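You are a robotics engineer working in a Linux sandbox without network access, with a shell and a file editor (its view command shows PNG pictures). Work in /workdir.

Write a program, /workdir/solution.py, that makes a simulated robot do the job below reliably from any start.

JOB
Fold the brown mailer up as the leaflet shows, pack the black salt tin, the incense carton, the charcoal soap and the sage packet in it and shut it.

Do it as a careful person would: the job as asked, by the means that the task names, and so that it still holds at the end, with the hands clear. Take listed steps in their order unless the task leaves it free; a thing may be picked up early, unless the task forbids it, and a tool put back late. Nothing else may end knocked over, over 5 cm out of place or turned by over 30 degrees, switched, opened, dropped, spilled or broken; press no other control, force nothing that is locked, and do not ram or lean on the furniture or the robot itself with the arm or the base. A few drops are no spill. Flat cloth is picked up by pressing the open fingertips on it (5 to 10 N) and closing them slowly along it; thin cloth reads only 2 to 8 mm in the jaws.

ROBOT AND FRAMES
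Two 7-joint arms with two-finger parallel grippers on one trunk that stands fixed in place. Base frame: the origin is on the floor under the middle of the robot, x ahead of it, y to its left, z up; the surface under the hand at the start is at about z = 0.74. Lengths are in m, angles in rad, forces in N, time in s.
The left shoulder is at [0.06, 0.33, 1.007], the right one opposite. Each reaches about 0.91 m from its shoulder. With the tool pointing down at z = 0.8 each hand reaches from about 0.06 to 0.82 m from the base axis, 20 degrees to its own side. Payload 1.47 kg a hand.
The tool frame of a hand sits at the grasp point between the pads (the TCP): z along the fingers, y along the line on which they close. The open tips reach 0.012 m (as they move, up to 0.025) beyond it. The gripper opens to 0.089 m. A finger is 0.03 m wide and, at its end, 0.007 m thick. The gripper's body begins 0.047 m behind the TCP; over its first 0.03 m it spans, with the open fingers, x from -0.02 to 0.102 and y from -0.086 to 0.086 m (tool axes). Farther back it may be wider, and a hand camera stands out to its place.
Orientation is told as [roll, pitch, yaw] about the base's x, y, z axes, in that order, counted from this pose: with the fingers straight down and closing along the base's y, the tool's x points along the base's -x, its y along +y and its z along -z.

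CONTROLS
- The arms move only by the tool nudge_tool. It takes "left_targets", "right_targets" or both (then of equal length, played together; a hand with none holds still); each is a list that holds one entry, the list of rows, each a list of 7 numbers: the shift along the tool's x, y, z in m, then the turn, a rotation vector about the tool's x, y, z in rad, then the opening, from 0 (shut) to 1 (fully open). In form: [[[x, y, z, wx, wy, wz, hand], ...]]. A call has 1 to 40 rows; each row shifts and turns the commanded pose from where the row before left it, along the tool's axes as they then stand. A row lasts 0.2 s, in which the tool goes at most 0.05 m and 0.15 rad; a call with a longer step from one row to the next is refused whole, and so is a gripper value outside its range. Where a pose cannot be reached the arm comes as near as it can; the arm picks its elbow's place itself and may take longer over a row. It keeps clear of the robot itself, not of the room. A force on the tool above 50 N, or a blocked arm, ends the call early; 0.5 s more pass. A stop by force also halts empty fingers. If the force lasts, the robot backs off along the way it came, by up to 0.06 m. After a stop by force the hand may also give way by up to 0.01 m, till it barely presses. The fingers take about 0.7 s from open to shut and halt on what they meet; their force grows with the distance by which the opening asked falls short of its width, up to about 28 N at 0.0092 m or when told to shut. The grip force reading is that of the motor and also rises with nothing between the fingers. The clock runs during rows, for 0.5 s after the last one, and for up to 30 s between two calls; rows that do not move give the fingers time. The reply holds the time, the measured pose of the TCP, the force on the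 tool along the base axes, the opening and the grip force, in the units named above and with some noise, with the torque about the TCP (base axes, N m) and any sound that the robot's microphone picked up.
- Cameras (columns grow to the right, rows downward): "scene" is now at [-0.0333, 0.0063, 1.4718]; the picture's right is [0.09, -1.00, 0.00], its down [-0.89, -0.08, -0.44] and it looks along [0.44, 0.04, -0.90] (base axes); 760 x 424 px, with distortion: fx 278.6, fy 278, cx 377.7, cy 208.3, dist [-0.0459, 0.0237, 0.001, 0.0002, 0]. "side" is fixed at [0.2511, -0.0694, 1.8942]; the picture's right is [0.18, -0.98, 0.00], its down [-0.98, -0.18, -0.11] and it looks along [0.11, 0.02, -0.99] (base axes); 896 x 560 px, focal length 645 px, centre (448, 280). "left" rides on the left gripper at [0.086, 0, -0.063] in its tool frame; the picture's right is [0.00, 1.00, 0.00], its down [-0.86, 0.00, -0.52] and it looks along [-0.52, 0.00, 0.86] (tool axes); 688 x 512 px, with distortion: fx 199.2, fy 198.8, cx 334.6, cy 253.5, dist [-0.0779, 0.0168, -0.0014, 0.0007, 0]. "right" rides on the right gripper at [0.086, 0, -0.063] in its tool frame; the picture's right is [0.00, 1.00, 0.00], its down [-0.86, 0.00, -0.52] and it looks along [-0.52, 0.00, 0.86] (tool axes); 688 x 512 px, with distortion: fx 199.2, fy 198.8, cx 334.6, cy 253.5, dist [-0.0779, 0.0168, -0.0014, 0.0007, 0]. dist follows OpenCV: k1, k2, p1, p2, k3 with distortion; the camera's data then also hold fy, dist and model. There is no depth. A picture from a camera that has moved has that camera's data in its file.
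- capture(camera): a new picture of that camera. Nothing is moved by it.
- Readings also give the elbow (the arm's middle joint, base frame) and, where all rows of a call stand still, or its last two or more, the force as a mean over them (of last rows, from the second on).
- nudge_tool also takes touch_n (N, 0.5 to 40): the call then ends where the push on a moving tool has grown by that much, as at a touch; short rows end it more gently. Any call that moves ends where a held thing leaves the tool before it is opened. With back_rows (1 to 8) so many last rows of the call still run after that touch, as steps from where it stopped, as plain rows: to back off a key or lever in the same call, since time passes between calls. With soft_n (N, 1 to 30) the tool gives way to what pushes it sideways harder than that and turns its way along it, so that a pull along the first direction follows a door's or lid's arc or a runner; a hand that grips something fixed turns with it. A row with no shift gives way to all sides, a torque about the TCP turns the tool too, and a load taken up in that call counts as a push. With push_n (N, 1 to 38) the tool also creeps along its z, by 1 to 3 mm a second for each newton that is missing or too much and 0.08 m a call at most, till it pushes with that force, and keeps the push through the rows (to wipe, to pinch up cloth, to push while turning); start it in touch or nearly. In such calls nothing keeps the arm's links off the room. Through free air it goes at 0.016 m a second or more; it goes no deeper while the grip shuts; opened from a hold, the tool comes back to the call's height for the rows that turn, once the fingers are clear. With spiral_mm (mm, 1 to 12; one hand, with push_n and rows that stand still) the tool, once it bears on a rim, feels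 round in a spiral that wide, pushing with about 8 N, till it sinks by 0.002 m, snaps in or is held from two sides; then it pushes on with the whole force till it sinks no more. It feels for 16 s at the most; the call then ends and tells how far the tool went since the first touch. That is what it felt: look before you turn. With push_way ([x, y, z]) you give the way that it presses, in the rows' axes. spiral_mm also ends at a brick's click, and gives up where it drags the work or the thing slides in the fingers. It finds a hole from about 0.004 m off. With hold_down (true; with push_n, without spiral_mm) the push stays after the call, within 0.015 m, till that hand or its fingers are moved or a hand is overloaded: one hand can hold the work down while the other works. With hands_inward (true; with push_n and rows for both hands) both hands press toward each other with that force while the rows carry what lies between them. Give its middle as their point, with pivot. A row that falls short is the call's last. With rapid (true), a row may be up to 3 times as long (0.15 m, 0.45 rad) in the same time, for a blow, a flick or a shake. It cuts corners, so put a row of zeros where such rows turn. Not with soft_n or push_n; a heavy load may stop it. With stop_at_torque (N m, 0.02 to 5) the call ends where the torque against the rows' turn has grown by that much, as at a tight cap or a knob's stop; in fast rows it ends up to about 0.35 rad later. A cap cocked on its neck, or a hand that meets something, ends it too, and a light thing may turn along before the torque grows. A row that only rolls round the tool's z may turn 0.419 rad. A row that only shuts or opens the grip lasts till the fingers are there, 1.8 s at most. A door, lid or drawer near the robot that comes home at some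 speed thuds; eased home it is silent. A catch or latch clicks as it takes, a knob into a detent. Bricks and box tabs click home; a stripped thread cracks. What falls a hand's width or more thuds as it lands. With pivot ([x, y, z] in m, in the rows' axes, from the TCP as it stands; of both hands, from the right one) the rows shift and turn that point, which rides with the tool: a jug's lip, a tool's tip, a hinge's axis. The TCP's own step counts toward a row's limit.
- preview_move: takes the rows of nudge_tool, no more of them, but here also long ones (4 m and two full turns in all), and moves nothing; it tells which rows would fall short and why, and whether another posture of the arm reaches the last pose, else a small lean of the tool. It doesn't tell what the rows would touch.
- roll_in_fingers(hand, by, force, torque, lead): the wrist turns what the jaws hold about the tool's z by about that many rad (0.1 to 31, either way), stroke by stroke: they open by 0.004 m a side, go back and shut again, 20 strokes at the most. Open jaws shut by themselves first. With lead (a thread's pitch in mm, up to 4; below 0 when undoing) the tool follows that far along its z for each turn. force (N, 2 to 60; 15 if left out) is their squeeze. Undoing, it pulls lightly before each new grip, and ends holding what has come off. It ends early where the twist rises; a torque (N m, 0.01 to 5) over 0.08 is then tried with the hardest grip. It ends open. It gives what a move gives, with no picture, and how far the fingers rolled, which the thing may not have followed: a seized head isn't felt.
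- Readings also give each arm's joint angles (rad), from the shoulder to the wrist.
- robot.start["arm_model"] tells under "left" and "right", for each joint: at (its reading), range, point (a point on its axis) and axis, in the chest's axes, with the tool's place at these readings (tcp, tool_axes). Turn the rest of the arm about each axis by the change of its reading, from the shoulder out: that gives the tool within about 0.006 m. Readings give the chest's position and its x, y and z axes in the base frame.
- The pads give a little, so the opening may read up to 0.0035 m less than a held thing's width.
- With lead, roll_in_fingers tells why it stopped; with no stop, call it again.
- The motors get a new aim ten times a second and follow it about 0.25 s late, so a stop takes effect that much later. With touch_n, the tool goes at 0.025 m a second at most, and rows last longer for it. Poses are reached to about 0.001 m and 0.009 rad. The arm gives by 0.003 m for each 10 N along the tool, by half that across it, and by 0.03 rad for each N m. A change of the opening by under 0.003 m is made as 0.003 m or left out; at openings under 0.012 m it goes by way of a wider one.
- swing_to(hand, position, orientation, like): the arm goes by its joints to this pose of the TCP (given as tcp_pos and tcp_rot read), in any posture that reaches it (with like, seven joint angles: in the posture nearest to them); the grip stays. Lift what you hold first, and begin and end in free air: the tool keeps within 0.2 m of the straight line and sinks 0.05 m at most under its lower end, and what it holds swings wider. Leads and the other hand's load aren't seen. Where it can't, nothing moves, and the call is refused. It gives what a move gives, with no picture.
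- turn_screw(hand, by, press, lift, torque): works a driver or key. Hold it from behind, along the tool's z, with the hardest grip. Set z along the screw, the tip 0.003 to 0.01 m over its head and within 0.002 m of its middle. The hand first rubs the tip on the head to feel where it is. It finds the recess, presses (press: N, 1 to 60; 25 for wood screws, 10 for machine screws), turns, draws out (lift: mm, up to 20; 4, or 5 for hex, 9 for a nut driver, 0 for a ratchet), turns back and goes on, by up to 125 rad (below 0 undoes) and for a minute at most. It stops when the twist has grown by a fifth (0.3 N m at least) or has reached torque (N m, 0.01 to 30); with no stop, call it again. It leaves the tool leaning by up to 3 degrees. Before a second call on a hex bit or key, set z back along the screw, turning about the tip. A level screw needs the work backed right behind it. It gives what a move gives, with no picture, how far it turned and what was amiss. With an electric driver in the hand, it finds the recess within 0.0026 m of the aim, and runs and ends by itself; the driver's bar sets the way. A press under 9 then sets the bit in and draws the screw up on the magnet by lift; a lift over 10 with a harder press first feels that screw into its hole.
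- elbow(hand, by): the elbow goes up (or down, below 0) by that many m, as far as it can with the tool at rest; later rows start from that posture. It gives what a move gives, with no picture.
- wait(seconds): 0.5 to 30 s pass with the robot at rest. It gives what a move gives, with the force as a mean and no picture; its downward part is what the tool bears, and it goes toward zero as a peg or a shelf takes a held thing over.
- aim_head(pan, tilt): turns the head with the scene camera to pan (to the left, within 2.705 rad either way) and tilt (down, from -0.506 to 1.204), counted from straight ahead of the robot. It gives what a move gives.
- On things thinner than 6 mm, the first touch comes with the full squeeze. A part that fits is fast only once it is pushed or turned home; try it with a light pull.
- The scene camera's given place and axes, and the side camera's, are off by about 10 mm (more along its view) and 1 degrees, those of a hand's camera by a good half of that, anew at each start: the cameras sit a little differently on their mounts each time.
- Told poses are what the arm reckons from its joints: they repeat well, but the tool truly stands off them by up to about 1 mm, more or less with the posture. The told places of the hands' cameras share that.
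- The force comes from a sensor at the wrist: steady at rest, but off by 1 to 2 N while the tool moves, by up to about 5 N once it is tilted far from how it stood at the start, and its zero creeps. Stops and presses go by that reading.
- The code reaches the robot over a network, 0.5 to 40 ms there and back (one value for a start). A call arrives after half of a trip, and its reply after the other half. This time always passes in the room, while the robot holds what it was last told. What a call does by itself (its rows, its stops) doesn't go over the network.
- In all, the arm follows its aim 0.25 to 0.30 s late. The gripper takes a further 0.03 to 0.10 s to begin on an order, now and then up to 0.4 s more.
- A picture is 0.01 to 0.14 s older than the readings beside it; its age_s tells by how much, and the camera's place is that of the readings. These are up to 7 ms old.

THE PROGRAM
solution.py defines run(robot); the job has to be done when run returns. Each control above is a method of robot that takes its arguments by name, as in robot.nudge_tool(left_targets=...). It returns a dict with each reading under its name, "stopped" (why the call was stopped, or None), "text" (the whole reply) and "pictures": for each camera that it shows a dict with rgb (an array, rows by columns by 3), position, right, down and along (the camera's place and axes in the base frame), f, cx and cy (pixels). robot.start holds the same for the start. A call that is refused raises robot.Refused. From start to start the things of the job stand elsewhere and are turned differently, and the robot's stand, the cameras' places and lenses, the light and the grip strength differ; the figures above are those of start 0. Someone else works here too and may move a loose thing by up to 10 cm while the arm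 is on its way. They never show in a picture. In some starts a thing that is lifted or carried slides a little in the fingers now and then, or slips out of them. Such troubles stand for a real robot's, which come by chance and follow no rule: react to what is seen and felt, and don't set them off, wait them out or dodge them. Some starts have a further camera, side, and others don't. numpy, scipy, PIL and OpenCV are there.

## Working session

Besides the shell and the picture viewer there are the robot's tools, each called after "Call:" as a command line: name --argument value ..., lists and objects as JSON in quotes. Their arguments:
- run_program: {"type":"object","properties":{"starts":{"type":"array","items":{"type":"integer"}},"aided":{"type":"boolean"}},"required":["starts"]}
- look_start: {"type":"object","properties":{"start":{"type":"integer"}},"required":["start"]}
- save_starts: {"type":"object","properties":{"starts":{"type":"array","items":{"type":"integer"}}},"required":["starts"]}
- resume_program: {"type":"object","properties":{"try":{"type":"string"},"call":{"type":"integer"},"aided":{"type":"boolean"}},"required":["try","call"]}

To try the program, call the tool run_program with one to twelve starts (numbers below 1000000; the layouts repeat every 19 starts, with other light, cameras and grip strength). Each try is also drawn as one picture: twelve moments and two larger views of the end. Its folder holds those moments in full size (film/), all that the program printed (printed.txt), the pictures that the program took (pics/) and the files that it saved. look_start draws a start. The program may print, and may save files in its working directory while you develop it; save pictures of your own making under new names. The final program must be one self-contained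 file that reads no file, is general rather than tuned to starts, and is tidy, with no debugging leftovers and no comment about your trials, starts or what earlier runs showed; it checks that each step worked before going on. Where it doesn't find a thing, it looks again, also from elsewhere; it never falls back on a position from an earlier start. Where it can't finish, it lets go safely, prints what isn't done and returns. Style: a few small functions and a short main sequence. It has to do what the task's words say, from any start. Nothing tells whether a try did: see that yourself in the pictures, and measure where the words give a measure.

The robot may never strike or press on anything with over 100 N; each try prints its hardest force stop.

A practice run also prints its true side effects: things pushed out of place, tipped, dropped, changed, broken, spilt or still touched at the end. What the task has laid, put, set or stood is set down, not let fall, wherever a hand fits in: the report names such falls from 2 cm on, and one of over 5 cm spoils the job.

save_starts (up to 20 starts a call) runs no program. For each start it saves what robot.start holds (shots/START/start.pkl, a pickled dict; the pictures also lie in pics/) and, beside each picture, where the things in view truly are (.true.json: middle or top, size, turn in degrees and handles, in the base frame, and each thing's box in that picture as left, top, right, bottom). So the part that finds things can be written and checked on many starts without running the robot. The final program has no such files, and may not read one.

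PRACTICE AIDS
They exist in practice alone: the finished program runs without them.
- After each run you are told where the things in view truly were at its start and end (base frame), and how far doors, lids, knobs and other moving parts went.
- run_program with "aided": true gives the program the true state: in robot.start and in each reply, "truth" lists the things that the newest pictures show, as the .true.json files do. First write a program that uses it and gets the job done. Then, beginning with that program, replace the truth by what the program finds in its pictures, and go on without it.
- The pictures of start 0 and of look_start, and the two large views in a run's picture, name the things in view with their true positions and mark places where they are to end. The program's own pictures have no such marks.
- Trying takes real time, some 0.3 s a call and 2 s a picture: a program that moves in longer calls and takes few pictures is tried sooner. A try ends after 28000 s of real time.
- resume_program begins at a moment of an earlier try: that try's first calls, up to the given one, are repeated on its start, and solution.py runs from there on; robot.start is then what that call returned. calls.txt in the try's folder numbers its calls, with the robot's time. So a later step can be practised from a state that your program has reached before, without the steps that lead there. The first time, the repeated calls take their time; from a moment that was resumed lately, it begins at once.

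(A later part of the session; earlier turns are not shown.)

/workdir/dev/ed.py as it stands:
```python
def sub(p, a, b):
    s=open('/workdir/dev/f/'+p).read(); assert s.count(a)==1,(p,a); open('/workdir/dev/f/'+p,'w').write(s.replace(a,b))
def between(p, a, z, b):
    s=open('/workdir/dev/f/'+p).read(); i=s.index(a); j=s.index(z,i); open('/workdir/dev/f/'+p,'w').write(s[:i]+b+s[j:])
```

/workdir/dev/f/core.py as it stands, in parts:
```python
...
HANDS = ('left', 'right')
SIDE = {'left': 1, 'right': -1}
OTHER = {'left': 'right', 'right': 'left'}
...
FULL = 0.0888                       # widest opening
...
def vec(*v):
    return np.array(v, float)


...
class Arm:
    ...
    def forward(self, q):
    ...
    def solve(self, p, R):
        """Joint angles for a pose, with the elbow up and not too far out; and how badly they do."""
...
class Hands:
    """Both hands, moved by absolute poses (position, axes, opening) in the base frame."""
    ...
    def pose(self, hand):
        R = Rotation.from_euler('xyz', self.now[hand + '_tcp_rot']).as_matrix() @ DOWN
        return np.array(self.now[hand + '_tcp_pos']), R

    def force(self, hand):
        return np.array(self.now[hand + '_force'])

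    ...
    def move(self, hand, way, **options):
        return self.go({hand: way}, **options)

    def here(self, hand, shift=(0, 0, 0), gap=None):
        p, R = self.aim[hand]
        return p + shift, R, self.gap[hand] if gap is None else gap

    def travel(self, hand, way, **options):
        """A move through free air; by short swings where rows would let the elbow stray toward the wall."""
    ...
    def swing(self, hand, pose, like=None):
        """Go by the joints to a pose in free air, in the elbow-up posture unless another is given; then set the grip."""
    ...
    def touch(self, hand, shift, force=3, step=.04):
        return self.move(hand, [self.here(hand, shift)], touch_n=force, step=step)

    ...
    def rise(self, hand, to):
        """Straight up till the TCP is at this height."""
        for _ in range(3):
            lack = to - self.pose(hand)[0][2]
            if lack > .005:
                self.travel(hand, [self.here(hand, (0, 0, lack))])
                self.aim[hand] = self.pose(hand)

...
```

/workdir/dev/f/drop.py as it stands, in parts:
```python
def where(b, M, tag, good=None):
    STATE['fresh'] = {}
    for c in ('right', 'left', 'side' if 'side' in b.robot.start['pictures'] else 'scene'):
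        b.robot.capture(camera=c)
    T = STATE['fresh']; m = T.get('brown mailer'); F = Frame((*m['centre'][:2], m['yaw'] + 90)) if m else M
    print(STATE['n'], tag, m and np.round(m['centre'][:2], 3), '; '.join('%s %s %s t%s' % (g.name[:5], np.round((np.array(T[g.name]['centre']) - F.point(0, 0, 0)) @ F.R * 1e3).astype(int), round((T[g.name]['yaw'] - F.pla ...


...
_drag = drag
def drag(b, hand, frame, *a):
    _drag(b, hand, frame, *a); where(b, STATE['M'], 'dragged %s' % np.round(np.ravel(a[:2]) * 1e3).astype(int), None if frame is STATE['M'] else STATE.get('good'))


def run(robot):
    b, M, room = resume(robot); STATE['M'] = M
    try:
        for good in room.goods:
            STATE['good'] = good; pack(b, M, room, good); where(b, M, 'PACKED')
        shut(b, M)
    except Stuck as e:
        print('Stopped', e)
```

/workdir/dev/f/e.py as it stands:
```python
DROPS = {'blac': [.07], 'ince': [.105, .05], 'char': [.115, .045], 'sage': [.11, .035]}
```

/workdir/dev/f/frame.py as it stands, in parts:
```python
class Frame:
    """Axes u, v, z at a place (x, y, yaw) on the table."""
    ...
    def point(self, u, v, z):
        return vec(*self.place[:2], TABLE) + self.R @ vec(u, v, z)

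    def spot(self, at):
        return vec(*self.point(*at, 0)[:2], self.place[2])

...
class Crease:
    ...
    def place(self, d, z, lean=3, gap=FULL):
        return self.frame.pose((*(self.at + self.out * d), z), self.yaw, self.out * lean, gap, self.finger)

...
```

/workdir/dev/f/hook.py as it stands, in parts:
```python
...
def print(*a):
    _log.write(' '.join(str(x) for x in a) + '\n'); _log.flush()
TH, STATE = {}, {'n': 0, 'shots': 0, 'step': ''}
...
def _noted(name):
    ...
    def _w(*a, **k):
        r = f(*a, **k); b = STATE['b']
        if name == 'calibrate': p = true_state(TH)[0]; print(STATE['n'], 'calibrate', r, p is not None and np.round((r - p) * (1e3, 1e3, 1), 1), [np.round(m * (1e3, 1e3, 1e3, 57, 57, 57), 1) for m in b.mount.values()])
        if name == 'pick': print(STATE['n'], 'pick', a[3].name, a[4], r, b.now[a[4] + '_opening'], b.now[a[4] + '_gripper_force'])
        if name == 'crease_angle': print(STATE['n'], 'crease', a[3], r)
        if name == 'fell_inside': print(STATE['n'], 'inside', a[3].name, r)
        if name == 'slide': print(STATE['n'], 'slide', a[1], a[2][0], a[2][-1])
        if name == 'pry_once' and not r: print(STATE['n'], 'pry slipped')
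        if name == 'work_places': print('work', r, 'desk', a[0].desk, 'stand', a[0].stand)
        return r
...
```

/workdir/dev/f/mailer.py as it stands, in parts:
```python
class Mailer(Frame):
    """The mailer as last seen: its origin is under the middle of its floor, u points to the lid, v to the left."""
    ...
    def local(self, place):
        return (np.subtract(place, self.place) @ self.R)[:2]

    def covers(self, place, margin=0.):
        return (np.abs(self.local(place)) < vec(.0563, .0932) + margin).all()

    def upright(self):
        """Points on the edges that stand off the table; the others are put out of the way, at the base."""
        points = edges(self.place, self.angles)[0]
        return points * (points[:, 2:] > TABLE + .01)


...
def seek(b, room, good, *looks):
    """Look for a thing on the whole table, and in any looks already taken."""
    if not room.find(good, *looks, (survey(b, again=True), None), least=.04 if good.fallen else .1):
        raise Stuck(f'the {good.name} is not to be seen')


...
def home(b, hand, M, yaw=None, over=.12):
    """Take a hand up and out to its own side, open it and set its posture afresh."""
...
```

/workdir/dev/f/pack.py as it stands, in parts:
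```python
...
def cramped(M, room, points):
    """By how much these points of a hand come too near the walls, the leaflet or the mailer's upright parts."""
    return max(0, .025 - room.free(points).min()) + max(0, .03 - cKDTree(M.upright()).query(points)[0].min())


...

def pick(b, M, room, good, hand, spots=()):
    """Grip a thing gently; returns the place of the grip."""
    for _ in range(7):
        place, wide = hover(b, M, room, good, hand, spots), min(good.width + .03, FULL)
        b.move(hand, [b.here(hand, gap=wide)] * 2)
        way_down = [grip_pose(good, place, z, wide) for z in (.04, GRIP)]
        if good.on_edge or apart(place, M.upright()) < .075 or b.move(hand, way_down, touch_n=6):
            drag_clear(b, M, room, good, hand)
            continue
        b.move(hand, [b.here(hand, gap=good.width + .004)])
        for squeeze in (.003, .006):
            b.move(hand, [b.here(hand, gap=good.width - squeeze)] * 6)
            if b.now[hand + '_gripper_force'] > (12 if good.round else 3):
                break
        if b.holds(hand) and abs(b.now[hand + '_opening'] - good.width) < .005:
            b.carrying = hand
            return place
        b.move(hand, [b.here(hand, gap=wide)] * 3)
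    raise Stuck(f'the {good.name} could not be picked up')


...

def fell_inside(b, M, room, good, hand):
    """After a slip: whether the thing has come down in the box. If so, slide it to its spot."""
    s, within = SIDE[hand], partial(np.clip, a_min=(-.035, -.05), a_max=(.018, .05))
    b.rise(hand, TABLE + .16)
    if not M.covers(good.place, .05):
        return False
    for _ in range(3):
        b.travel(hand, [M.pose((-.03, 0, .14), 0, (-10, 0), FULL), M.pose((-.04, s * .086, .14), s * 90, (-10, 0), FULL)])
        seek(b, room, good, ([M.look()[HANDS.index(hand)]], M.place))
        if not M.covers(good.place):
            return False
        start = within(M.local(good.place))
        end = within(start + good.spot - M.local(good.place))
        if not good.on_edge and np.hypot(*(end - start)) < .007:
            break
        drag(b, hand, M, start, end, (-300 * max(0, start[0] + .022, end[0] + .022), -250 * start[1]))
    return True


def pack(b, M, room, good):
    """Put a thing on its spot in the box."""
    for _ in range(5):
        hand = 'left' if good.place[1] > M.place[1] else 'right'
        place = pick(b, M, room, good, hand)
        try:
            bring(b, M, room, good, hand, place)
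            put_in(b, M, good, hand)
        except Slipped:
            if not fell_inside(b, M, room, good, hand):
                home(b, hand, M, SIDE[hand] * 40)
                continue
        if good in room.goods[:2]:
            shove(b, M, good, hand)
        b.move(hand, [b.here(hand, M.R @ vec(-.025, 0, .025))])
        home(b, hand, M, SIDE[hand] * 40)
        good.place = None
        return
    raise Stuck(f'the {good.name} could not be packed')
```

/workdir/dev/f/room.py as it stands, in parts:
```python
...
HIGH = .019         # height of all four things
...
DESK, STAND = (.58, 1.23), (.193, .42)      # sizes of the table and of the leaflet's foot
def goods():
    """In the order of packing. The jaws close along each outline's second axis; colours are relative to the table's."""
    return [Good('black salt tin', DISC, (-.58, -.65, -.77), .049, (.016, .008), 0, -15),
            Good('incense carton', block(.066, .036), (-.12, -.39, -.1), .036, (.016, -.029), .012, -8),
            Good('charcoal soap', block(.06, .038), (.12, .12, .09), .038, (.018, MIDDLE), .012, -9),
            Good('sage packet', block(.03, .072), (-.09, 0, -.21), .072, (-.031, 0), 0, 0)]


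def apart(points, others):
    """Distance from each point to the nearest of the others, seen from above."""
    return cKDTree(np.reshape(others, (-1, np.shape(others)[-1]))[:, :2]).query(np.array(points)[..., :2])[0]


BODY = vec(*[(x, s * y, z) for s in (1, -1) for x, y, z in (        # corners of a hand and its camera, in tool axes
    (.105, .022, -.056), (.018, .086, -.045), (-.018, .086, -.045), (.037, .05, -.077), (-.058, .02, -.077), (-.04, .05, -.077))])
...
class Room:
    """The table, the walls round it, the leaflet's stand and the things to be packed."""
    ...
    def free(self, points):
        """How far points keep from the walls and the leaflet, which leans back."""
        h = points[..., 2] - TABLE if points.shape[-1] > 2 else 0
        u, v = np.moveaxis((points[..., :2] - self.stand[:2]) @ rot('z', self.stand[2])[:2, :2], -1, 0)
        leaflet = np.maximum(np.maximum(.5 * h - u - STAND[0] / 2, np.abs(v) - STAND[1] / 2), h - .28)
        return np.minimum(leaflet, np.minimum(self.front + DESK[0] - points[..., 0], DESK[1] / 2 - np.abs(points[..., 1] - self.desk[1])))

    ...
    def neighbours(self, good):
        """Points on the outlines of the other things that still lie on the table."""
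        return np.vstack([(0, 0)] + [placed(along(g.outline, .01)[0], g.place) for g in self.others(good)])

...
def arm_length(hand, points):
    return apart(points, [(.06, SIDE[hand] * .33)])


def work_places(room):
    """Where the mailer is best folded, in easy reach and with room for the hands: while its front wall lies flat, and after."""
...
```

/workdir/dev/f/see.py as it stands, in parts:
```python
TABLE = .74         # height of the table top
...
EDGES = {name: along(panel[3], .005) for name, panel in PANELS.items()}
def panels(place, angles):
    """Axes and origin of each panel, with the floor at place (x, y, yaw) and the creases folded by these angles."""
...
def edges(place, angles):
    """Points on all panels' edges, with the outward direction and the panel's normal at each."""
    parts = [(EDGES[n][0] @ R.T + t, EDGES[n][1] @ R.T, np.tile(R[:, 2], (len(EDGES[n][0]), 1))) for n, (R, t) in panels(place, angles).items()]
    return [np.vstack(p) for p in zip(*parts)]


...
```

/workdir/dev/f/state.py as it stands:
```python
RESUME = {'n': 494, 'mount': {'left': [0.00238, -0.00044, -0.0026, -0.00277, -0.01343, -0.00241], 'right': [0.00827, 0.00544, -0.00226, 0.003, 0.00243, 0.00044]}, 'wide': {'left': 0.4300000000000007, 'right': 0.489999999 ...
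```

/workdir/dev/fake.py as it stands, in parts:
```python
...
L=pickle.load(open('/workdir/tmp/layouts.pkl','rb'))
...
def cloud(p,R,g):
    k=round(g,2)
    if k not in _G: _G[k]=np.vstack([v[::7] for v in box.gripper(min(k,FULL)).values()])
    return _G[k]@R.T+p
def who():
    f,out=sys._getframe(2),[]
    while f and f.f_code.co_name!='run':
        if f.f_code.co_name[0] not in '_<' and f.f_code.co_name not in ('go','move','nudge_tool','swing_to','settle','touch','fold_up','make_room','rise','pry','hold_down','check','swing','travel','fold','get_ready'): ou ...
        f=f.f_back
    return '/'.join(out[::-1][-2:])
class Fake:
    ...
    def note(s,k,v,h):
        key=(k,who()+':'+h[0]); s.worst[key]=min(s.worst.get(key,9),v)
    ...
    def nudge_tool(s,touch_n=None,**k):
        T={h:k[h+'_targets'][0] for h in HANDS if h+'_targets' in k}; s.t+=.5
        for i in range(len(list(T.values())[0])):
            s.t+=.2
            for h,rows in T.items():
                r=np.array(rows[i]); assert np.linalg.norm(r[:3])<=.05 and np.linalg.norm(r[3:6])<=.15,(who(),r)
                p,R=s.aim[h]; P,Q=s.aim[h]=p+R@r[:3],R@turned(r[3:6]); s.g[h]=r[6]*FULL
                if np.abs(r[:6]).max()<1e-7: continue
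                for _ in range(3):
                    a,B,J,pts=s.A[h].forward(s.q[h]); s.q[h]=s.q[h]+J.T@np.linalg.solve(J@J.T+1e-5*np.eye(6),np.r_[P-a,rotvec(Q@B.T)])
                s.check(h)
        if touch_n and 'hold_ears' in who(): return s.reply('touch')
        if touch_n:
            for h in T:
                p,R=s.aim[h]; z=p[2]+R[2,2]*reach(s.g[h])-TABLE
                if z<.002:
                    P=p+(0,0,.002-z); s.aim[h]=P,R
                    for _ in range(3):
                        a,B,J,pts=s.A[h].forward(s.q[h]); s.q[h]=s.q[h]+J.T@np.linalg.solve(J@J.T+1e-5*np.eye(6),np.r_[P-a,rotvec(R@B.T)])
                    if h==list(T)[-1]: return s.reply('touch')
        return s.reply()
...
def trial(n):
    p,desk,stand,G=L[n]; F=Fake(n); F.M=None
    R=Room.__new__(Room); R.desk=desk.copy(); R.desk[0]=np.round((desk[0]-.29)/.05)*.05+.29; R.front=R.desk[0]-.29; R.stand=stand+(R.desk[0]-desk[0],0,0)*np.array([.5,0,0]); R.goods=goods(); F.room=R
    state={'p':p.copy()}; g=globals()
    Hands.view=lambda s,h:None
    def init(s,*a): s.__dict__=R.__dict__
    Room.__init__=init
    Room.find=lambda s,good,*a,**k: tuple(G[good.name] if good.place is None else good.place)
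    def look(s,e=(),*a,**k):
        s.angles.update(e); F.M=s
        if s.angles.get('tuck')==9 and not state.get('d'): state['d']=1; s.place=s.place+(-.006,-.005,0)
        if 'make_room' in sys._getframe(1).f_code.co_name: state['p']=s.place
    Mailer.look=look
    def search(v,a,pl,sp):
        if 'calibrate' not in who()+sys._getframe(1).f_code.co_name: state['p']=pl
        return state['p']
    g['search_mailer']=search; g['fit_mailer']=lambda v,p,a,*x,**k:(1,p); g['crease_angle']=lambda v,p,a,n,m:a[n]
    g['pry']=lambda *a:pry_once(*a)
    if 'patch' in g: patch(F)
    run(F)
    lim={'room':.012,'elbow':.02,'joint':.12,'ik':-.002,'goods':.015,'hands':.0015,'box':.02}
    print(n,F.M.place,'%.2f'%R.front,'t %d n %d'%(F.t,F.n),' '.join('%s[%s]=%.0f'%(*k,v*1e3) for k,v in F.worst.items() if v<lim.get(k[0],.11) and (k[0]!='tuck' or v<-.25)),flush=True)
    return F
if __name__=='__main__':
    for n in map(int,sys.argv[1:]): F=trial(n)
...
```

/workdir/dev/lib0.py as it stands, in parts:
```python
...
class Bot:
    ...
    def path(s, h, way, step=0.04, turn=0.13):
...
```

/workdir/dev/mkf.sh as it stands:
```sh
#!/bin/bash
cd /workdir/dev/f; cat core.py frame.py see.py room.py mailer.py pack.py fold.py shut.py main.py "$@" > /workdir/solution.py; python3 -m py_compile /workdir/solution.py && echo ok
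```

```bash
cd /workdir && dev/py - <<'E'
from ed import *
between('pack.py','def drag(b, hand','def pick(', '''def drag(b, M, room, hand, start, end, lean=(-12, 0)):
    """Press the shut fingertips on what lies at one spot and slide them to another."""
    def fault(yaw):
        poses = [Frame((*spot[:2], M.place[2] + yaw)).pose((0, 0, HIGH), 0, lean) for spot in (start, end)]
        return abs(yaw) * 2e-5 + sum(cramped(M, room, p + BODY @ R.T) + 4 * b.arm[hand].solve(p, R)[1] for p, R, _ in poses)

    yaws = range(-40, 41, 10) if apart(start, M.upright()) < .1 else range(-180, 180, 20)
    frame, entry = Frame((*start[:2], M.place[2] + min(yaws, key=fault))), lean[0] * .0035      # the way down keeps clear of the lid
    b.rise(hand, TABLE + .2)
    b.swing(hand, frame.pose((entry, 0, .18), 0, lean))
    if not b.move(hand, [frame.pose((u, 0, .08), 0, lean) for u in (entry, 0)], touch_n=10):
        b.touch(hand, (0, 0, -.085))
        for _ in range(3):
            b.move(hand, [b.here(hand, (0, 0, (b.force(hand)[2] - 5) * .0004))] * 3)
        b.touch(hand, (*(end - start)[:2], 0), 15, .004)


def drag_clear(b, M, room, good, hand):
    """Slide a thing away from the mailer or a neighbour, to make room for the fingers; if it is on edge, lay it flat."""
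    near = np.vstack([edges(M.place, M.angles)[0][:, :2], room.neighbours(good)])

    def clearance(frame):
        end = frame.point(.06, 0, 0)
        return min(apart(end, near), room.free(end) / 2, end[0] - room.front + .02)

    headings = good.place[2] + vec(90, 270) if good.on_edge else range(0, 360, 15)
    frame = max((Frame((*good.place[:2], heading)) for heading in headings), key=clearance)
    from_behind = good.on_edge and apart(frame.point(-.042, 0, 0), near) > .02
    start, end = (frame.point(u, 0, 0) for u in ((-.042, .005) if from_behind else (0, .075)))
    drag(b, M, room, hand, start, end)
    good.place = (*end[:2], good.place[2])


''')
between('pack.py','def fell_inside(','def pack(', '''def leave(b, M, hand):
    """Take the empty hand up out of the box, away from the lid and home."""
    b.rise(hand, TABLE + .1)
    b.move(hand, [b.here(hand, M.R @ vec(-.025, 0, .025))])
    home(b, hand, M, SIDE[hand] * 40)


def fell_inside(b, M, room, good, hand):
    """After a slip: whether the thing has come down in the box. If so, slide it to its spot."""
    s, within = SIDE[hand], partial(np.clip, a_min=(-.035, -.05), a_max=(.018, .05))
    leave(b, M, hand)
    if not M.covers(good.place, .05):
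        return False
    for _ in range(3):
        b.travel(hand, [M.pose((-.05, s * .086, .14), s * 90, (-10, 0), FULL)])
        seek(b, room, good, ([M.look()[HANDS.index(hand)]], M.place))
        if not M.covers(good.place):
            return False
        start = within(M.local(good.place))
        end = within(start + good.spot - M.local(good.place))
        if not good.on_edge and np.hypot(*(end - start)) < .007:
            break
        drag(b, M, room, hand, M.spot(start), M.spot(end), (-300 * max(0, start[0] + .022, end[0] + .022), -250 * start[1]))
        leave(b, M, hand)
    b.travel(hand, [M.pose((-.03, 0, z), 0, (-10, 0)) for z in (.2, .09)])
    return True


''')
sub('pack.py','''            if not fell_inside(b, M, room, good, hand):
                home(b, hand, M, SIDE[hand] * 40)
                continue
''','''            if not fell_inside(b, M, room, good, hand):
                continue
''')
sub('pack.py','''        b.move(hand, [b.here(hand, M.R @ vec(-.025, 0, .025))])
        home(b, hand, M, SIDE[hand] * 40)
        good.place = None''','''        leave(b, M, hand)
        good.place = None''')
sub('drop.py','''def drag(b, hand, frame, *a):
    _drag(b, hand, frame, *a); where(b, STATE['M'], 'dragged %s' % np.round(np.ravel(a[:2]) * 1e3).astype(int), None if frame is STATE['M'] else STATE.get('good'))''',
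'''def drag(b, M, room, hand, *a):
    _drag(b, M, room, hand, *a); where(b, M, 'dragged %s' % np.round(np.ravel([M.local(p) for p in a[:2]]) * 1e3).astype(int), None if M.covers(a[0]) else STATE.get('good'))''')
E
cat > tmp/dragt.py <<'E'
import sys; sys.path.insert(0,'/workdir/dev')
import fake; from fake import *
ANG={'front': 90, 'back': 89, 'tuck': 9, 'lid': 4, **{f'{s} {n}':90 for s in HANDS for n in ('wall','rim','lining','front ear','back ear')}}
def setup(n):
    p,desk,stand,G=L[n]; F=Fake(n)
    R=Room.__new__(Room); R.desk=desk.copy(); R.desk[0]=np.round((desk[0]-.29)/.05)*.05+.29; R.front=R.desk[0]-.29; R.stand=stand+(R.desk[0]-desk[0],0,0)*np.array([.5,0,0]); R.goods=goods(); F.room=R
    b=Hands(F); M=Mailer(b,work_places(R)[1]+(-.006,-.005,0)); M.angles=dict(ANG); F.M=None
    for h in HANDS: b.arm[h].wide=DESK[1]/2+SIDE[h]*R.desk[1]-.155; home(b,h,M,SIDE[h]*40)
    E=[]
    for k,(Q,t) in panels(M.place,M.angles).items():
        e=EDGES[k][0]; E+=[(e.mean(0)+(e-e.mean(0))*k)@Q.T+t for k in (1,.9,.8,.7,.6,.5,.4,.3,.2)]
    tree=cKDTree(np.vstack(E)); ck=F.check
    def check(h):
        ck(h); p,Q=F.A[h].forward(F.q[h])[:2]; X=cloud(p,Q,F.g[h]); d,i=tree.query(X); F.note('lid',d[(X[:,2]>TABLE+.072)].min(),h); F.note('wall',np.r_[1,d[(X[:,2]<TABLE+.072)&(X[:,2]>TABLE+.03)]].min(),h)
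    F.check=check
    nt=F.nudge_tool
    def nudge(touch_n=None,**k):
        T=list(k.values())[0][0]
        if touch_n==3 and 'drag' in who():
            h=[h for h in HANDS if h+'_targets' in k][0]; k={h+'_targets':[[list(np.array(r)*(*[.06/.085]*3,1,1,1,1)) for r in T]]}; nt(**k); return F.reply('touch')
        return nt(**k)
    F.nudge_tool=nudge
    rp=F.reply
    def reply(st=None):
        r=rp(st)
        for h in HANDS: r[h+'_force']=[0,0,5]
        return r
    F.reply=reply
    return F,b,M,R
lim={'room':.012,'elbow':.02,'ik':-.002,'goods':-1,'hands':.0015,'box':-1,'lid':.006,'wall':.004}
def report(F,tag):
    s=' '.join('%s[%s]=%.0f'%(*k,v*1e3) for k,v in F.worst.items() if v<lim.get(k[0],.11) and (k[0]!='tuck' or v<-.25)); F.worst={}
    if s: print(tag,s,flush=True)
if __name__=='__main__':
  for n in map(int,sys.argv[1:]):
    F,b,M,R=setup(n); print('==',n,M.place,R.desk); F.worst={}
    for h in HANDS:
        s=SIDE[h]; g=R.goods[0]
        for u,v in ((.016,.12),(.016,.16),(-.03,.12),(-.03,.16),(-.09,.1)):
            g.place=M.spot((u,s*v)); g.on_edge=False; drag_clear(b,M,R,g,h); yaw=np.degrees(np.arctan2(-b.aim[h][1][0,1],b.aim[h][1][1,1])); b.rise(h,TABLE+.21); report(F,'%s out %s yaw %.0f to %s'%(h,(u,v),yaw,M.local(g.place))); home(b,h,M,s*40); F.worst={}
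        for u,v in ((.018,.05),(.018,-.05),(-.035,.05),(-.035,-.05),(0,0)):
            start,end=vec(u,v),vec(.016,0)
            drag(b,M,R,h,M.spot(start),M.spot(end),(-300*max(0,start[0]+.022,end[0]+.022),-250*start[1])); yaw=np.degrees(np.arctan2(-b.aim[h][1][0,1],b.aim[h][1][1,1])); leave(b,M,h); report(F,'%s in %s yaw %.0f'%(h,(u,v),yaw))
        b.travel(h,[M.pose((-.05,s*.086,.14),s*90,(-10,0),FULL)]); report(F,h+' view'); survey_=None
        for k in HANDS: b.rise(k,TABLE+.38); b.swing(k,Frame((0,0,0)).pose((.36,SIDE[k]*.22,.44),SIDE[k]*15,(0,0),FULL))
        b.travel(h,[M.pose((-.03,0,z),0,(-10,0)) for z in (.2,.09)]); report(F,h+' back'); leave(b,M,h); home(b,OTHER[h],M,-s*40); F.worst={}
E
dev/py - <<'E'
import sys; sys.path.insert(0,'/workdir/tmp')
from dragt import *
for n in range(19):
    p,desk,stand,G=L[n]; R=Room.__new__(Room); R.desk=desk.copy(); R.desk[0]=np.round((desk[0]-.29)/.05)*.05+.29; R.front=R.desk[0]-.29; R.stand=stand+(R.desk[0]-desk[0],0,0)*np.array([.5,0,0])
    print(n,work_places(R)[1],R.desk)
E
```

```text
0 [0.4  0.13 0.  ] [ 0.49 -0.02  0.  ]
1 [0.39 0.04 0.  ] [ 0.59 -0.07  0.  ]
2 [0.39 0.04 0.  ] [ 0.49 -0.08  0.  ]
3 [0.39 0.04 0.  ] [ 0.49 -0.07  0.  ]
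4 [0.39 0.04 0.  ] [ 0.59 -0.11  0.  ]
5 [0.4  0.07 0.  ] [0.49 0.04 0.  ]
6 [0.39 0.04 0.  ] [ 0.49 -0.08  0.  ]
7 [0.39 0.04 0.  ] [0.59 0.02 0.  ]
8 [0.38 0.03 0.  ] [ 0.49 -0.07  0.  ]
9 [0.39 0.04 0.  ] [ 0.49 -0.03  0.  ]
10 [0.39 0.04 0.  ] [ 0.54 -0.11  0.  ]
11 [0.39 0.04 0.  ] [ 0.59 -0.08  0.  ]
12 [0.39 0.04 0.  ] [ 0.59 -0.07  0.  ]
13 [0.41 0.08 0.  ] [0.54 0.08 0.  ]
14 [0.39 0.04 0.  ] [ 0.49 -0.12  0.  ]
15 [0.39 0.05 0.  ] [0.54 0.03 0.  ]
16 [0.41 0.08 0.  ] [0.59 0.08 0.  ]
17 [0.39 0.05 0.  ] [0.54 0.02 0.  ]
18 [0.39 0.04 0.  ] [ 0.54 -0.03  0.  ]
```

```bash
cd /workdir && (timeout 550 dev/py tmp/dragt.py 0 > tmp/a.txt 2>&1 & timeout 550 dev/py tmp/dragt.py 4 > tmp/b.txt 2>&1; wait); cat tmp/a.txt tmp/b.txt | cut -c1-230
```

```text
== 0 [0.39 0.12 0.  ] [ 0.49 -0.02  0.  ]
left out (0.016, 0.12) yaw -30 to [-0.02  0.18] lid[drag/nudge:l]=2
left out (-0.09, 0.1) yaw 40 to [-0.13  0.16] j4[drag/nudge:l]=-89 j4[nudge:l]=-61
left in (0.018, 0.05) yaw 1 lid[drag/nudge:l]=1 lid[leave/nudge:l]=2
left in (0.018, -0.05) yaw 39 lid[drag:l]=1
left in (-0.035, 0.05) yaw -39 j7[drag:l]=-69 j7[drag/nudge:l]=-43 wall[drag/nudge:l]=1 j7[leave/nudge:l]=59 j7[home/nudge:l]=-79 j7[leave/home:l]=-40
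left in (-0.035, -0.05) yaw 39 lid[drag:l]=2 wall[drag/nudge:l]=1
left in (0, 0) yaw 10 lid[drag/nudge:l]=2 lid[leave/nudge:l]=1 lid[leave/home:l]=2
right out (0.016, 0.12) yaw 30 to [-0.02 -0.18] lid[drag/nudge:r]=2
right in (0.018, 0.05) yaw 1 lid[drag/nudge:r]=1 lid[leave/nudge:r]=2
right in (0.018, -0.05) yaw -1 lid[drag/nudge:r]=1 lid[leave/nudge:r]=2
right in (-0.035, 0.05) yaw -39 wall[drag/nudge:r]=1
right in (-0.035, -0.05) yaw 39 wall[drag/nudge:r]=1
right in (0, 0) yaw -10 lid[drag/nudge:r]=1 lid[leave/nudge:r]=1
== 4 [0.38 0.04 0.  ] [ 0.59 -0.11  0.  ]
left out (0.016, 0.12) yaw -40 to [-0.02  0.18] lid[drag/nudge:l]=2
left out (-0.09, 0.1) yaw -0 to [-0.04  0.15] j7[drag/nudge:l]=89 j7[nudge:l]=11
left in (0.018, 0.05) yaw 1 lid[drag/nudge:l]=1 lid[leave/nudge:l]=2 tuck[leave/home:l]=-271 j7[leave/home:l]=33
left in (0.018, -0.05) yaw -1 lid[drag:l]=4 lid[drag/nudge:l]=1 lid[leave/nudge:l]=2
left in (-0.035, 0.05) yaw -39 j7[drag:l]=-62 j7[drag/nudge:l]=-1065 wall[drag/nudge:l]=1 j7[leave/nudge:l]=-949 tuck[leave/home:l]=-515 j7[leave/home:l]=-831 lid[leave/home:l]=1 wall[leave/home:l]=1
left in (-0.035, -0.05) yaw 39 lid[drag:l]=1 wall[drag/nudge:l]=1 tuck[leave/home:l]=-323
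left in (0, 0) yaw 10 lid[drag/nudge:l]=2 lid[leave/nudge:l]=1 tuck[leave/home:l]=-300
right out (0.016, 0.12) yaw 20 to [-0.02 -0.18] lid[drag/nudge:r]=3
right in (0.018, 0.05) yaw 1 lid[drag:r]=5 lid[drag/nudge:r]=1 lid[leave/nudge:r]=2
right in (0.018, -0.05) yaw -1 lid[drag/nudge:r]=1 lid[leave/nudge:r]=2
right in (-0.035, 0.05) yaw -39 lid[drag:r]=1 wall[drag/nudge:r]=1
right in (-0.035, -0.05) yaw 39 wall[drag/nudge:r]=1
right in (0, 0) yaw -10 lid[drag/nudge:r]=1 lid[leave/nudge:r]=1
```

```bash
cd /workdir && dev/py - <<'E'
from ed import *
between('pack.py','def drag(b, M','def pick(', '''def drag(b, hand, frame, shift, lean):
    """Press the shut fingertips on what lies at the frame's origin and slide them by this much."""
    entry = lean[0] * .003      # the way down keeps clear of the lid
    b.rise(hand, TABLE + .2)
    b.swing(hand, frame.pose((entry, 0, .18), 0, lean))
    if not b.move(hand, [frame.pose((u, 0, .08), 0, lean) for u in (entry, 0)], touch_n=10):
        b.touch(hand, (0, 0, -.085))
        for _ in range(3):
            b.move(hand, [b.here(hand, (0, 0, (b.force(hand)[2] - 5) * .0004))] * 3)
        b.touch(hand, shift, 15, .004)


def drag_clear(b, M, room, good, hand):
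    """Slide a thing away from the mailer or a neighbour, to make room for the fingers; if it is on edge, lay it flat."""
    near, lean = np.vstack([edges(M.place, M.angles)[0][:, :2], room.neighbours(good)]), (-15, 0)

    def clearance(frame):
        end = frame.point(.06, 0, 0)
        return min(apart(end, near), room.free(end) / 2, end[0] - room.front + .02, arm_length(hand, end) - .24)

    def fault(yaw):
        total = 0
        for p, R, _ in (Frame((*spot[:2], yaw)).pose((0, 0, HIGH), 0, lean) for spot in (start, end)):
            joints, error = b.arm[hand].solve(p, R)
            total += cramped(M, room, p + BODY @ R.T) + error + .1 * max(0, abs(joints[6]) - 2.5)
        return total

    headings = good.place[2] + vec(90, 270) if good.on_edge else range(0, 360, 15)
    frame = max((Frame((*good.place[:2], heading)) for heading in headings), key=clearance)
    from_behind = good.on_edge and apart(frame.point(-.042, 0, 0), near) > .02
    start, end = (frame.point(u, 0, 0) for u in ((-.042, .005) if from_behind else (0, .075)))
    yaws = np.arange(-60, 61, 10) if apart(start, M.upright()) < .1 else np.arange(0, 360, 20)
    drag(b, hand, Frame((*start[:2], min(M.place[2] + yaws, key=fault))), end - start, lean)
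    good.place = (*end[:2], good.place[2])


''')
between('pack.py','def fell_inside(','def pack(', '''def fell_inside(b, M, room, good):
    """After a slip over the box: whether the thing has come down in it. If so, slide it to its spot."""
    within = partial(np.clip, a_min=(-.035, -.05), a_max=(.018, .05))
    for _ in range(3):
        b.travel('right', [M.pose((-.05, -.086, .14), -90, (-10, 0), FULL)])
        seek(b, room, good, (M.look()[1:], M.place))
        for hand in HANDS:
            home(b, hand, M, SIDE[hand] * 40)
        if not M.covers(good.place):
            return False
        start = within(M.local(good.place))
        end = within(start + good.spot - M.local(good.place))
        if not good.on_edge and np.hypot(*(end - start)) < .007:
            break
        lean = -375 * max(0, start[0] + .022, end[0] + .022), -250 * start[1]
        drag(b, 'right', Frame(M.spot(start)), M.R @ vec(*end - start, 0), lean)
        leave(b, M, 'right')
    return True


''')
sub('pack.py','''            if not fell_inside(b, M, room, good, hand):
                continue
''','''            leave(b, M, hand)
            if not (M.covers(good.place, .05) and fell_inside(b, M, room, good)):
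                continue
            b.travel(hand, [M.pose((-.03, 0, z), 0, (-10, 0)) for z in (.2, .09)])
''')
between('drop.py','def drag(b, M','def run(','''def drag(b, hand, frame, shift, lean):
    M = STATE['M']; _drag(b, hand, frame, shift, lean); where(b, M, 'dragged %s by %s yaw %.0f' % (np.round(M.local(frame.place) * 1e3), np.round((shift @ M.R)[:2] * 1e3), frame.place[2]), None if M.covers(frame.place) else STATE.get('good'))


''')
E
python3 - <<'E'
p='/workdir/tmp/dragt.py'; s=open(p).read()
a=s.index("        for u,v in ((.018,.05)")
s=s[:a]+'''        b.travel(h,[M.pose((-.03,0,z),0,(-10,0)) for z in (.2,.09)]); leave(b,M,h); report(F,h+' back')
    h='right'
    for u,v in ((.018,.05),(.018,-.05),(-.035,.05),(-.035,-.05),(0,0)):
        start,end=vec(u,v),vec(.016,0)
        drag(b,h,Frame(M.spot(start)),M.R@vec(*end-start,0),(-375*max(0,start[0]+.022,end[0]+.022),-250*start[1])); leave(b,M,h); report(F,'%s in %s'%(h,(u,v)))
    b.travel(h,[M.pose((-.05,-.086,.14),-90,(-10,0),FULL)]); report(F,h+' view')
    for k in HANDS: b.rise(k,TABLE+.38)
    for k in HANDS: b.swing(k,Frame((0,0,0)).pose((.36,SIDE[k]*.22,.44),SIDE[k]*15,(0,0),FULL))
    for k in HANDS: home(b,k,M,SIDE[k]*40)
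    report(F,'homes')
'''
s=s.replace("report(F,'%s out %s yaw %.0f to %s'%(h,(u,v),yaw,M.local(g.place)))","F.worst[('ik','')]=-1; report(F,'%s out %s yaw %.0f to %s'%(h,(u,v),yaw,M.local(g.place)))")
open(p,'w').write(s)
E
(timeout 550 dev/py tmp/dragt.py 0 > tmp/a.txt 2>&1 & timeout 550 dev/py tmp/dragt.py 4 > tmp/b.txt 2>&1; wait); cat tmp/a.txt tmp/b.txt | sed 's/ik\[\]=-1000//' | cut -c1-230
```

```text
== 0 [0.39 0.12 0.  ] [ 0.49 -0.02  0.  ]
left out (0.016, 0.12) yaw -40 to [-0.02  0.18] lid[drag/nudge:l]=6 
left out (0.016, 0.16) yaw -40 to [-0.    0.23] 
left out (-0.03, 0.12) yaw -60 to [-0.01  0.19] 
left out (-0.03, 0.16) yaw -50 to [0.01 0.22] 
left out (-0.09, 0.1) yaw 60 to [-0.04  0.15] wall[drag/nudge:l]=1 
right out (0.016, 0.12) yaw 20 to [-0.02 -0.18] 
right out (0.016, 0.16) yaw 20 to [-0.05 -0.2 ] 
right out (-0.03, 0.12) yaw 10 to [-0.03 -0.2 ] wall[drag/nudge:r]=4 
right out (-0.03, 0.16) yaw 60 to [-0.09 -0.2 ] 
right out (-0.09, 0.1) yaw -10 to [-0.13 -0.16] 
right in (0.018, 0.05) lid[drag/nudge:r]=1 lid[leave/nudge:r]=3
right in (0.018, -0.05) lid[drag/nudge:r]=1 lid[leave/nudge:r]=3
right in (-0.035, 0.05) wall[drag/nudge:r]=1 lid[leave/nudge:r]=2
right in (-0.035, -0.05) wall[drag/nudge:r]=1 lid[leave/nudge:r]=2
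right in (0, 0) lid[leave/nudge:r]=2
== 4 [0.38 0.04 0.  ] [ 0.59 -0.11  0.  ]
left out (0.016, 0.12) yaw -60 to [-0.02  0.18] lid[drag/nudge:l]=4 
left out (0.016, 0.16) yaw -40 to [-0.    0.23] 
left out (-0.03, 0.12) yaw -60 to [-0.01  0.19] 
left out (-0.03, 0.16) yaw -50 to [0.01 0.22] j4[drag/nudge:l]=109 
left out (-0.09, 0.1) yaw 30 to [-0.04  0.15] 
right out (0.016, 0.12) yaw 60 to [-0.02 -0.18] lid[drag/nudge:r]=4 
right out (0.016, 0.16) yaw 50 to [-0.   -0.23] 
right out (-0.03, 0.12) yaw 60 to [-0.01 -0.19] 
right out (-0.03, 0.16) yaw 60 to [ 0.01 -0.22] 
right out (-0.09, 0.1) yaw 20 to [-0.04 -0.15] 
right in (0.018, 0.05) lid[drag:r]=4 lid[drag/nudge:r]=1 lid[leave/nudge:r]=3
right in (0.018, -0.05) lid[drag/nudge:r]=1 lid[leave/nudge:r]=3
right in (-0.035, 0.05) wall[drag/nudge:r]=1 lid[leave/nudge:r]=2
right in (-0.035, -0.05) wall[drag/nudge:r]=1 lid[leave/nudge:r]=2
right in (0, 0) lid[leave/nudge:r]=2
```

```bash
cd /workdir && sed -i "s/print(STATE\['n'\], 'inside', a\[3\].name, r)/print(STATE['n'], 'inside', a[3].name, r)/" dev/f/hook.py && echo "DROPS = {'blac': [.13, .07], 'ince': [.11, .05], 'char': [.115, .045], 'sage': [.11, .035]}" > dev/f/e.py && dev/mkf.sh hook.py state.py drop.py e.py
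```

```text
ok
```

Call:
resume_program --try "116_start208" --call 494 --aided true

```text
start 208: the program ran to its end; ended at 1497 s after 366 calls; force stops 0; side effects: order box left side is still touched; or tin was dropped, not set down; black salt tin was let fall 6 cm into its place; picture: runs/120_start208/film.png
truly, at the start (base frame, m): brown mailer middle [0.451, -0.02, 0.741], turned 9.0 degrees; black salt tin middle [0.319, 0.408, 0.749], turned -38.0 degrees; brown mailer inside top [0.45, -0.017, 0.743], turned 9.0 degrees; incense carton middle [0.613, 0.301, 0.749], turned 115.0 degrees; charcoal soap middle [0.501, -0.288, 0.749], turned -106.0 degrees; sage packet middle [0.375, -0.418, 0.749], turned -110.0 degrees; brown mailer front wall middle [0.464, -0.107, 0.741], turned to 0.0 degrees (shut 90.0, open 0.0); brown mailer left front ear middle [0.35, -0.124, 0.741], turned to -0.0 degrees (shut 90.0, open 0.0); brown mailer right front ear middle [0.578, -0.089, 0.741], turned to -0.0 degrees (shut 90.0, open 0.0); leaflet middle [0.706, -0.364, 0.873], turned -90.0 degrees; brown mailer left lid wing middle [0.321, 0.136, 0.741], turned to 0.0 degrees (shut 90.0, open 0.0); brown mailer lid middle [0.425, 0.152, 0.741], turned to -0.0 degrees (shut 90.0, open 0.0); brown mailer left outer wall middle [0.327, -0.039, 0.741], turned to -0.0 degrees (shut 90.0, open 0.0); brown mailer left back ear middle [0.324, 0.048, 0.741], turned to 0.0 degrees (shut 90.0, open 0.0); brown mailer back wall middle [0.438, 0.067, 0.741], turned to -0.0 degrees (shut 90.0, open 0.0); brown mailer tuck flap middle [0.412, 0.234, 0.741], turned to -0.0 degrees (shut 90.0, open 0.0)
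truly, at the end (base frame, m): brown mailer middle [0.408, 0.224, 0.741], turned -113.0 degrees; black salt tin middle [0.411, 0.302, 0.767], turned -10.0 degrees; brown mailer inside top [0.412, 0.223, 0.743], turned -113.0 degrees; incense carton middle [0.651, 0.329, 0.749], turned 117.0 degrees; charcoal soap middle [0.469, -0.359, 0.749], turned -116.0 degrees; sage packet middle [0.375, -0.418, 0.749], turned -110.0 degrees; brown mailer left outer wall middle [0.445, 0.31, 0.773], turned to 89.6 degrees (shut 90.0, open 0.0); brown mailer left inner wall middle [0.442, 0.304, 0.773], turned to 86.2 degrees (shut 90.0, open 0.0); brown mailer left wall top middle [0.443, 0.307, 0.804], turned to 93.2 degrees (shut 90.0, open 0.0); brown mailer left lid wing middle [0.499, 0.3, 0.86], turned to 1.1 degrees (shut 90.0, open 0.0); brown mailer front wall middle [0.356, 0.246, 0.773], turned to 90.4 degrees (shut 90.0, open 0.0); brown mailer back wall middle [0.46, 0.202, 0.773], turned to 89.8 degrees (shut 90.0, open 0.0); brown mailer lid middle [0.459, 0.203, 0.859], turned to 2.4 degrees (shut 90.0, open 0.0); brown mailer right inner wall middle [0.375, 0.145, 0.774], turned to 91.5 degrees (shut 90.0, open 0.0); brown mailer right wall top middle [0.373, 0.141, 0.805], turned to 87.8 degrees (shut 90.0, open 0.0); brown mailer right outer wall middle [0.372, 0.138, 0.773], turned to 89.6 degrees (shut 90.0, open 0.0)
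truly, parts that move: brown mailer front wall turns from 90 (shut) to 0 (open) degrees: 0 at the start, 0 to 90.6 on the way, 90.4 at the end; brown mailer left front ear turns from 90 (shut) to 0 (open) degrees: -0 at the start, -0 to 89.5 on the way, 89.5 at the end; brown mailer right front ear turns from 90 (shut) to 0 (open) degrees: -0 at the start, -0 to 89.5 on the way, 89.5 at the end; brown mailer left lid wing turns from 90 (shut) to 0 (open) degrees: 0 at the start, -1.7 to 2.1 on the way, 1.1 at the end; brown mailer lid turns from 90 (shut) to 0 (open) degrees: -0 at the start, -1 to 4.5 on the way, 2.4 at the end; brown mailer left outer wall turns from 90 (shut) to 0 (open) degrees: -0 at the start, -0 to 89.6 on the way, 89.6 at the end; brown mailer left back ear turns from 90 (shut) to 0 (open) degrees: 0 at the start, 0 to 89.5 on the way, 89.5 at the end; brown mailer back wall turns from 90 (shut) to 0 (open) degrees: -0 at the start, -0 to 89.8 on the way, 89.8 at the end
```

```bash
cd /workdir && cat runs/120_start208/log.txt | sed 's/  */ /g' | cut -c1-180
```

```text
498 find black salt tin e [1. 1.1 0. ]
502 pick black salt tin left [ 0.382 0.438 40. ] 0.0484 16.9
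511 DROP left 0.13 [0.385 0.031] black [ -9 138 10] -70 t0
518 pack/fell_inside e[-0.1 -0.4 0.8] back=89/89 front=89/90 rbe=90/90 rfe=90/90 rl=92/90 rr=88/90 rw=90/90 tuck=8/9
540 FIND black True False t0 cf 0.02 [ 18 -122] | cE 0.06 [-122 -148] | Wf 0.25 [-1 0] | WE 0.10 [ 429 -214]
544 inside black salt tin False
548 FIND black True False t0 cf 0.35 [ 1 -1] | cE 0.13 [20 13]
561 dragged [ -6. 137.] by [ 2. 75.] yaw 22 [0.388 0.033] black [-25 208 9] -66 t0
567 FIND black True False t0 cf 0.41 [0 2] | cE 0.12 [-25 -24]
579 FIND black True False t0 cf 0.18 [1 0] | cE 0.12 [-8 7]
584 FIND black True False t0 cf 0.45 [-1 1] | cE 0.12 [ -1 -18]
597 dragged [-66. 152.] by [66. 35.] yaw -58 [0.388 0.033] black [-32 176 10] -67 t1
603 FIND black True False t0 cf 0.25 [3 0] | cE 0.06 [1 7]
607 pick black salt tin left [ 0.368 0.21 320. ] 0.048 16.8
616 DROP left 0.07 [0.388 0.034] black [ 3 58 27] -3 t80
623 pack/fell_inside e[-0.6 -0.7 0.6] 
645 FIND black True True t80 cf 0.07 [1 2] | cE 0.14 [-4 5] | Wf 0.08 [-1 0] | WE 0.08 [ 411 -138]
660 dragged [-0. 50.] by [ 16. -56.] yaw -2 [0.388 0.034] black [-2 66 27] -7 t62
667 pack/fell_inside e[ 0.1 -0.7 0.7] 
689 FIND black True True t62 cf 0.07 [ 6 -3] | cE 0.09 [ -62 -128] | Wf 0.08 [ 395 -153] | WE 0.09 [31 29]
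693 inside black salt tin False
697 FIND black False True t85 cf 0.04 [-90 139] | cE 0.04 [-101 104]
719 FIND black True True t80 Wf 0.07 [ 361 -151] | WE 0.10 [-2 -2]
731 dragged [28. 64.] by [-23. 71.] yaw -52 [0.382 0.102] black [29 65 26] -26 t80; incen [244 254 9] -57 t0
737 FIND black False True t84 cf 0.04 [-128 -40] | cE 0.07 [-12 -3]
758 FIND black True True t80 Wf 0.07 [ 358 -217] | WE 0.21 [-1 0]
770 dragged [ 28. 131.] by [-16. 73.] yaw -62 [0.387 0.173] black [28 65 27] -26 t80
776 FIND black True True t80 cf 0.07 [-1 -1] | cE 0.39 [-4 -5]
789 dragged [ 25. 152.] by [ 3. 47.] yaw -42 [0.396 0.207] black [29 64 26] -26 t80
795 FIND black True True t80 cf 0.11 [-1 -1] | cE 0.31 [-3 -3]
808 dragged [ 46. 188.] by [-2. 47.] yaw -62 [0.412 0.242] black [29 67 26] -31 t79
814 FIND black True True t83 cf 0.03 [ 54 103] | cE 0.13 [60 42]
822 dragged [156. 278.] by [-33. 34.] yaw 298 [0.415 0.238] black [-29 66 27] 7 t80
828 FIND black True True t80 cf 0.05 [8 2] | cE 0.30 [7 2]
841 dragged [-10. 244.] by [25. 40.] yaw 278 [0.422 0.264] black [-28 72 26] 18 t78
847 FIND black True True t80 cf 0.07 [12 8] | cE 0.11 [ 4 19]
860 dragged [ 35. 367.] by [ -8. -46.] yaw 198 [0.408 0.224] black [-28 73 27] 13 t82
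Stopped the black salt tin could not be picked up
```

```bash
cd /workdir && dev/py dev/sh.py 120_start208:622,666,775 2>&1 | tail -2; cat dev/sh.py | head -20
```

```text
import sys
from calls import *
def load(run):
    S=stream('/workdir/runs/%s/shots.pk'%run)
    for s in S: s['pic']['rgb']=cv2.imdecode(s['png'],1)
    return S
def looks(run): return [c for c in stream('/workdir/runs/%s/calls.pk'%run) if 'look' in c]
def draw(im,view,place,angles,col,k=1):
    for n,(R,t) in panels(place,angles).items():
        P=view.project(EDGES[n][0]@R.T+t); cv2.polylines(im,[np.round(((P+.5)*k-.5)*16).astype(np.int32)],True,col,1,cv2.LINE_AA,4)
def tile(ims,n=2):
    ims=list(ims)
    while len(ims)%n: ims.append(np.zeros_like(ims[0]))
    return np.vstack([np.hstack(ims[i:i+n]) for i in range(0,len(ims),n)])
def save(im,p='/workdir/tmp/v.png'): cv2.imwrite(p,im[...,::-1])
if __name__=='__main__':
    ims=[]
    for a in sys.argv[1:]:
        run,ns=a.split(':'); S=load(run)
        for n in ns.split(','):
```

View /workdir/tmp/v.png

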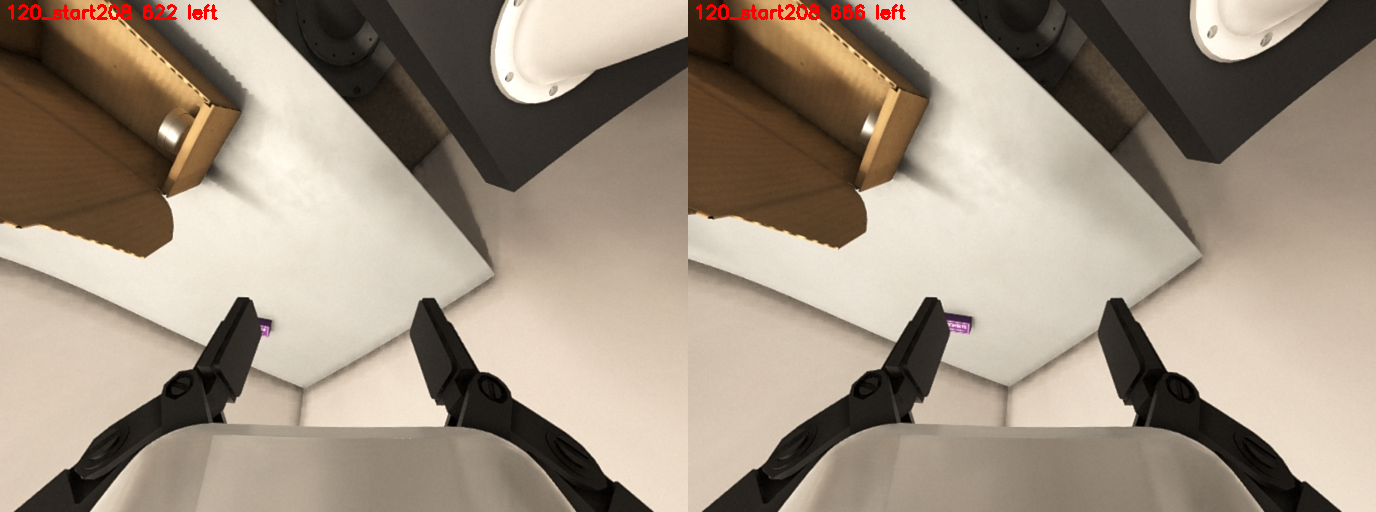

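```bash
cd /workdir && dev/py dev/sh.py 120_start208:623,667
```

```text
(no output)
```

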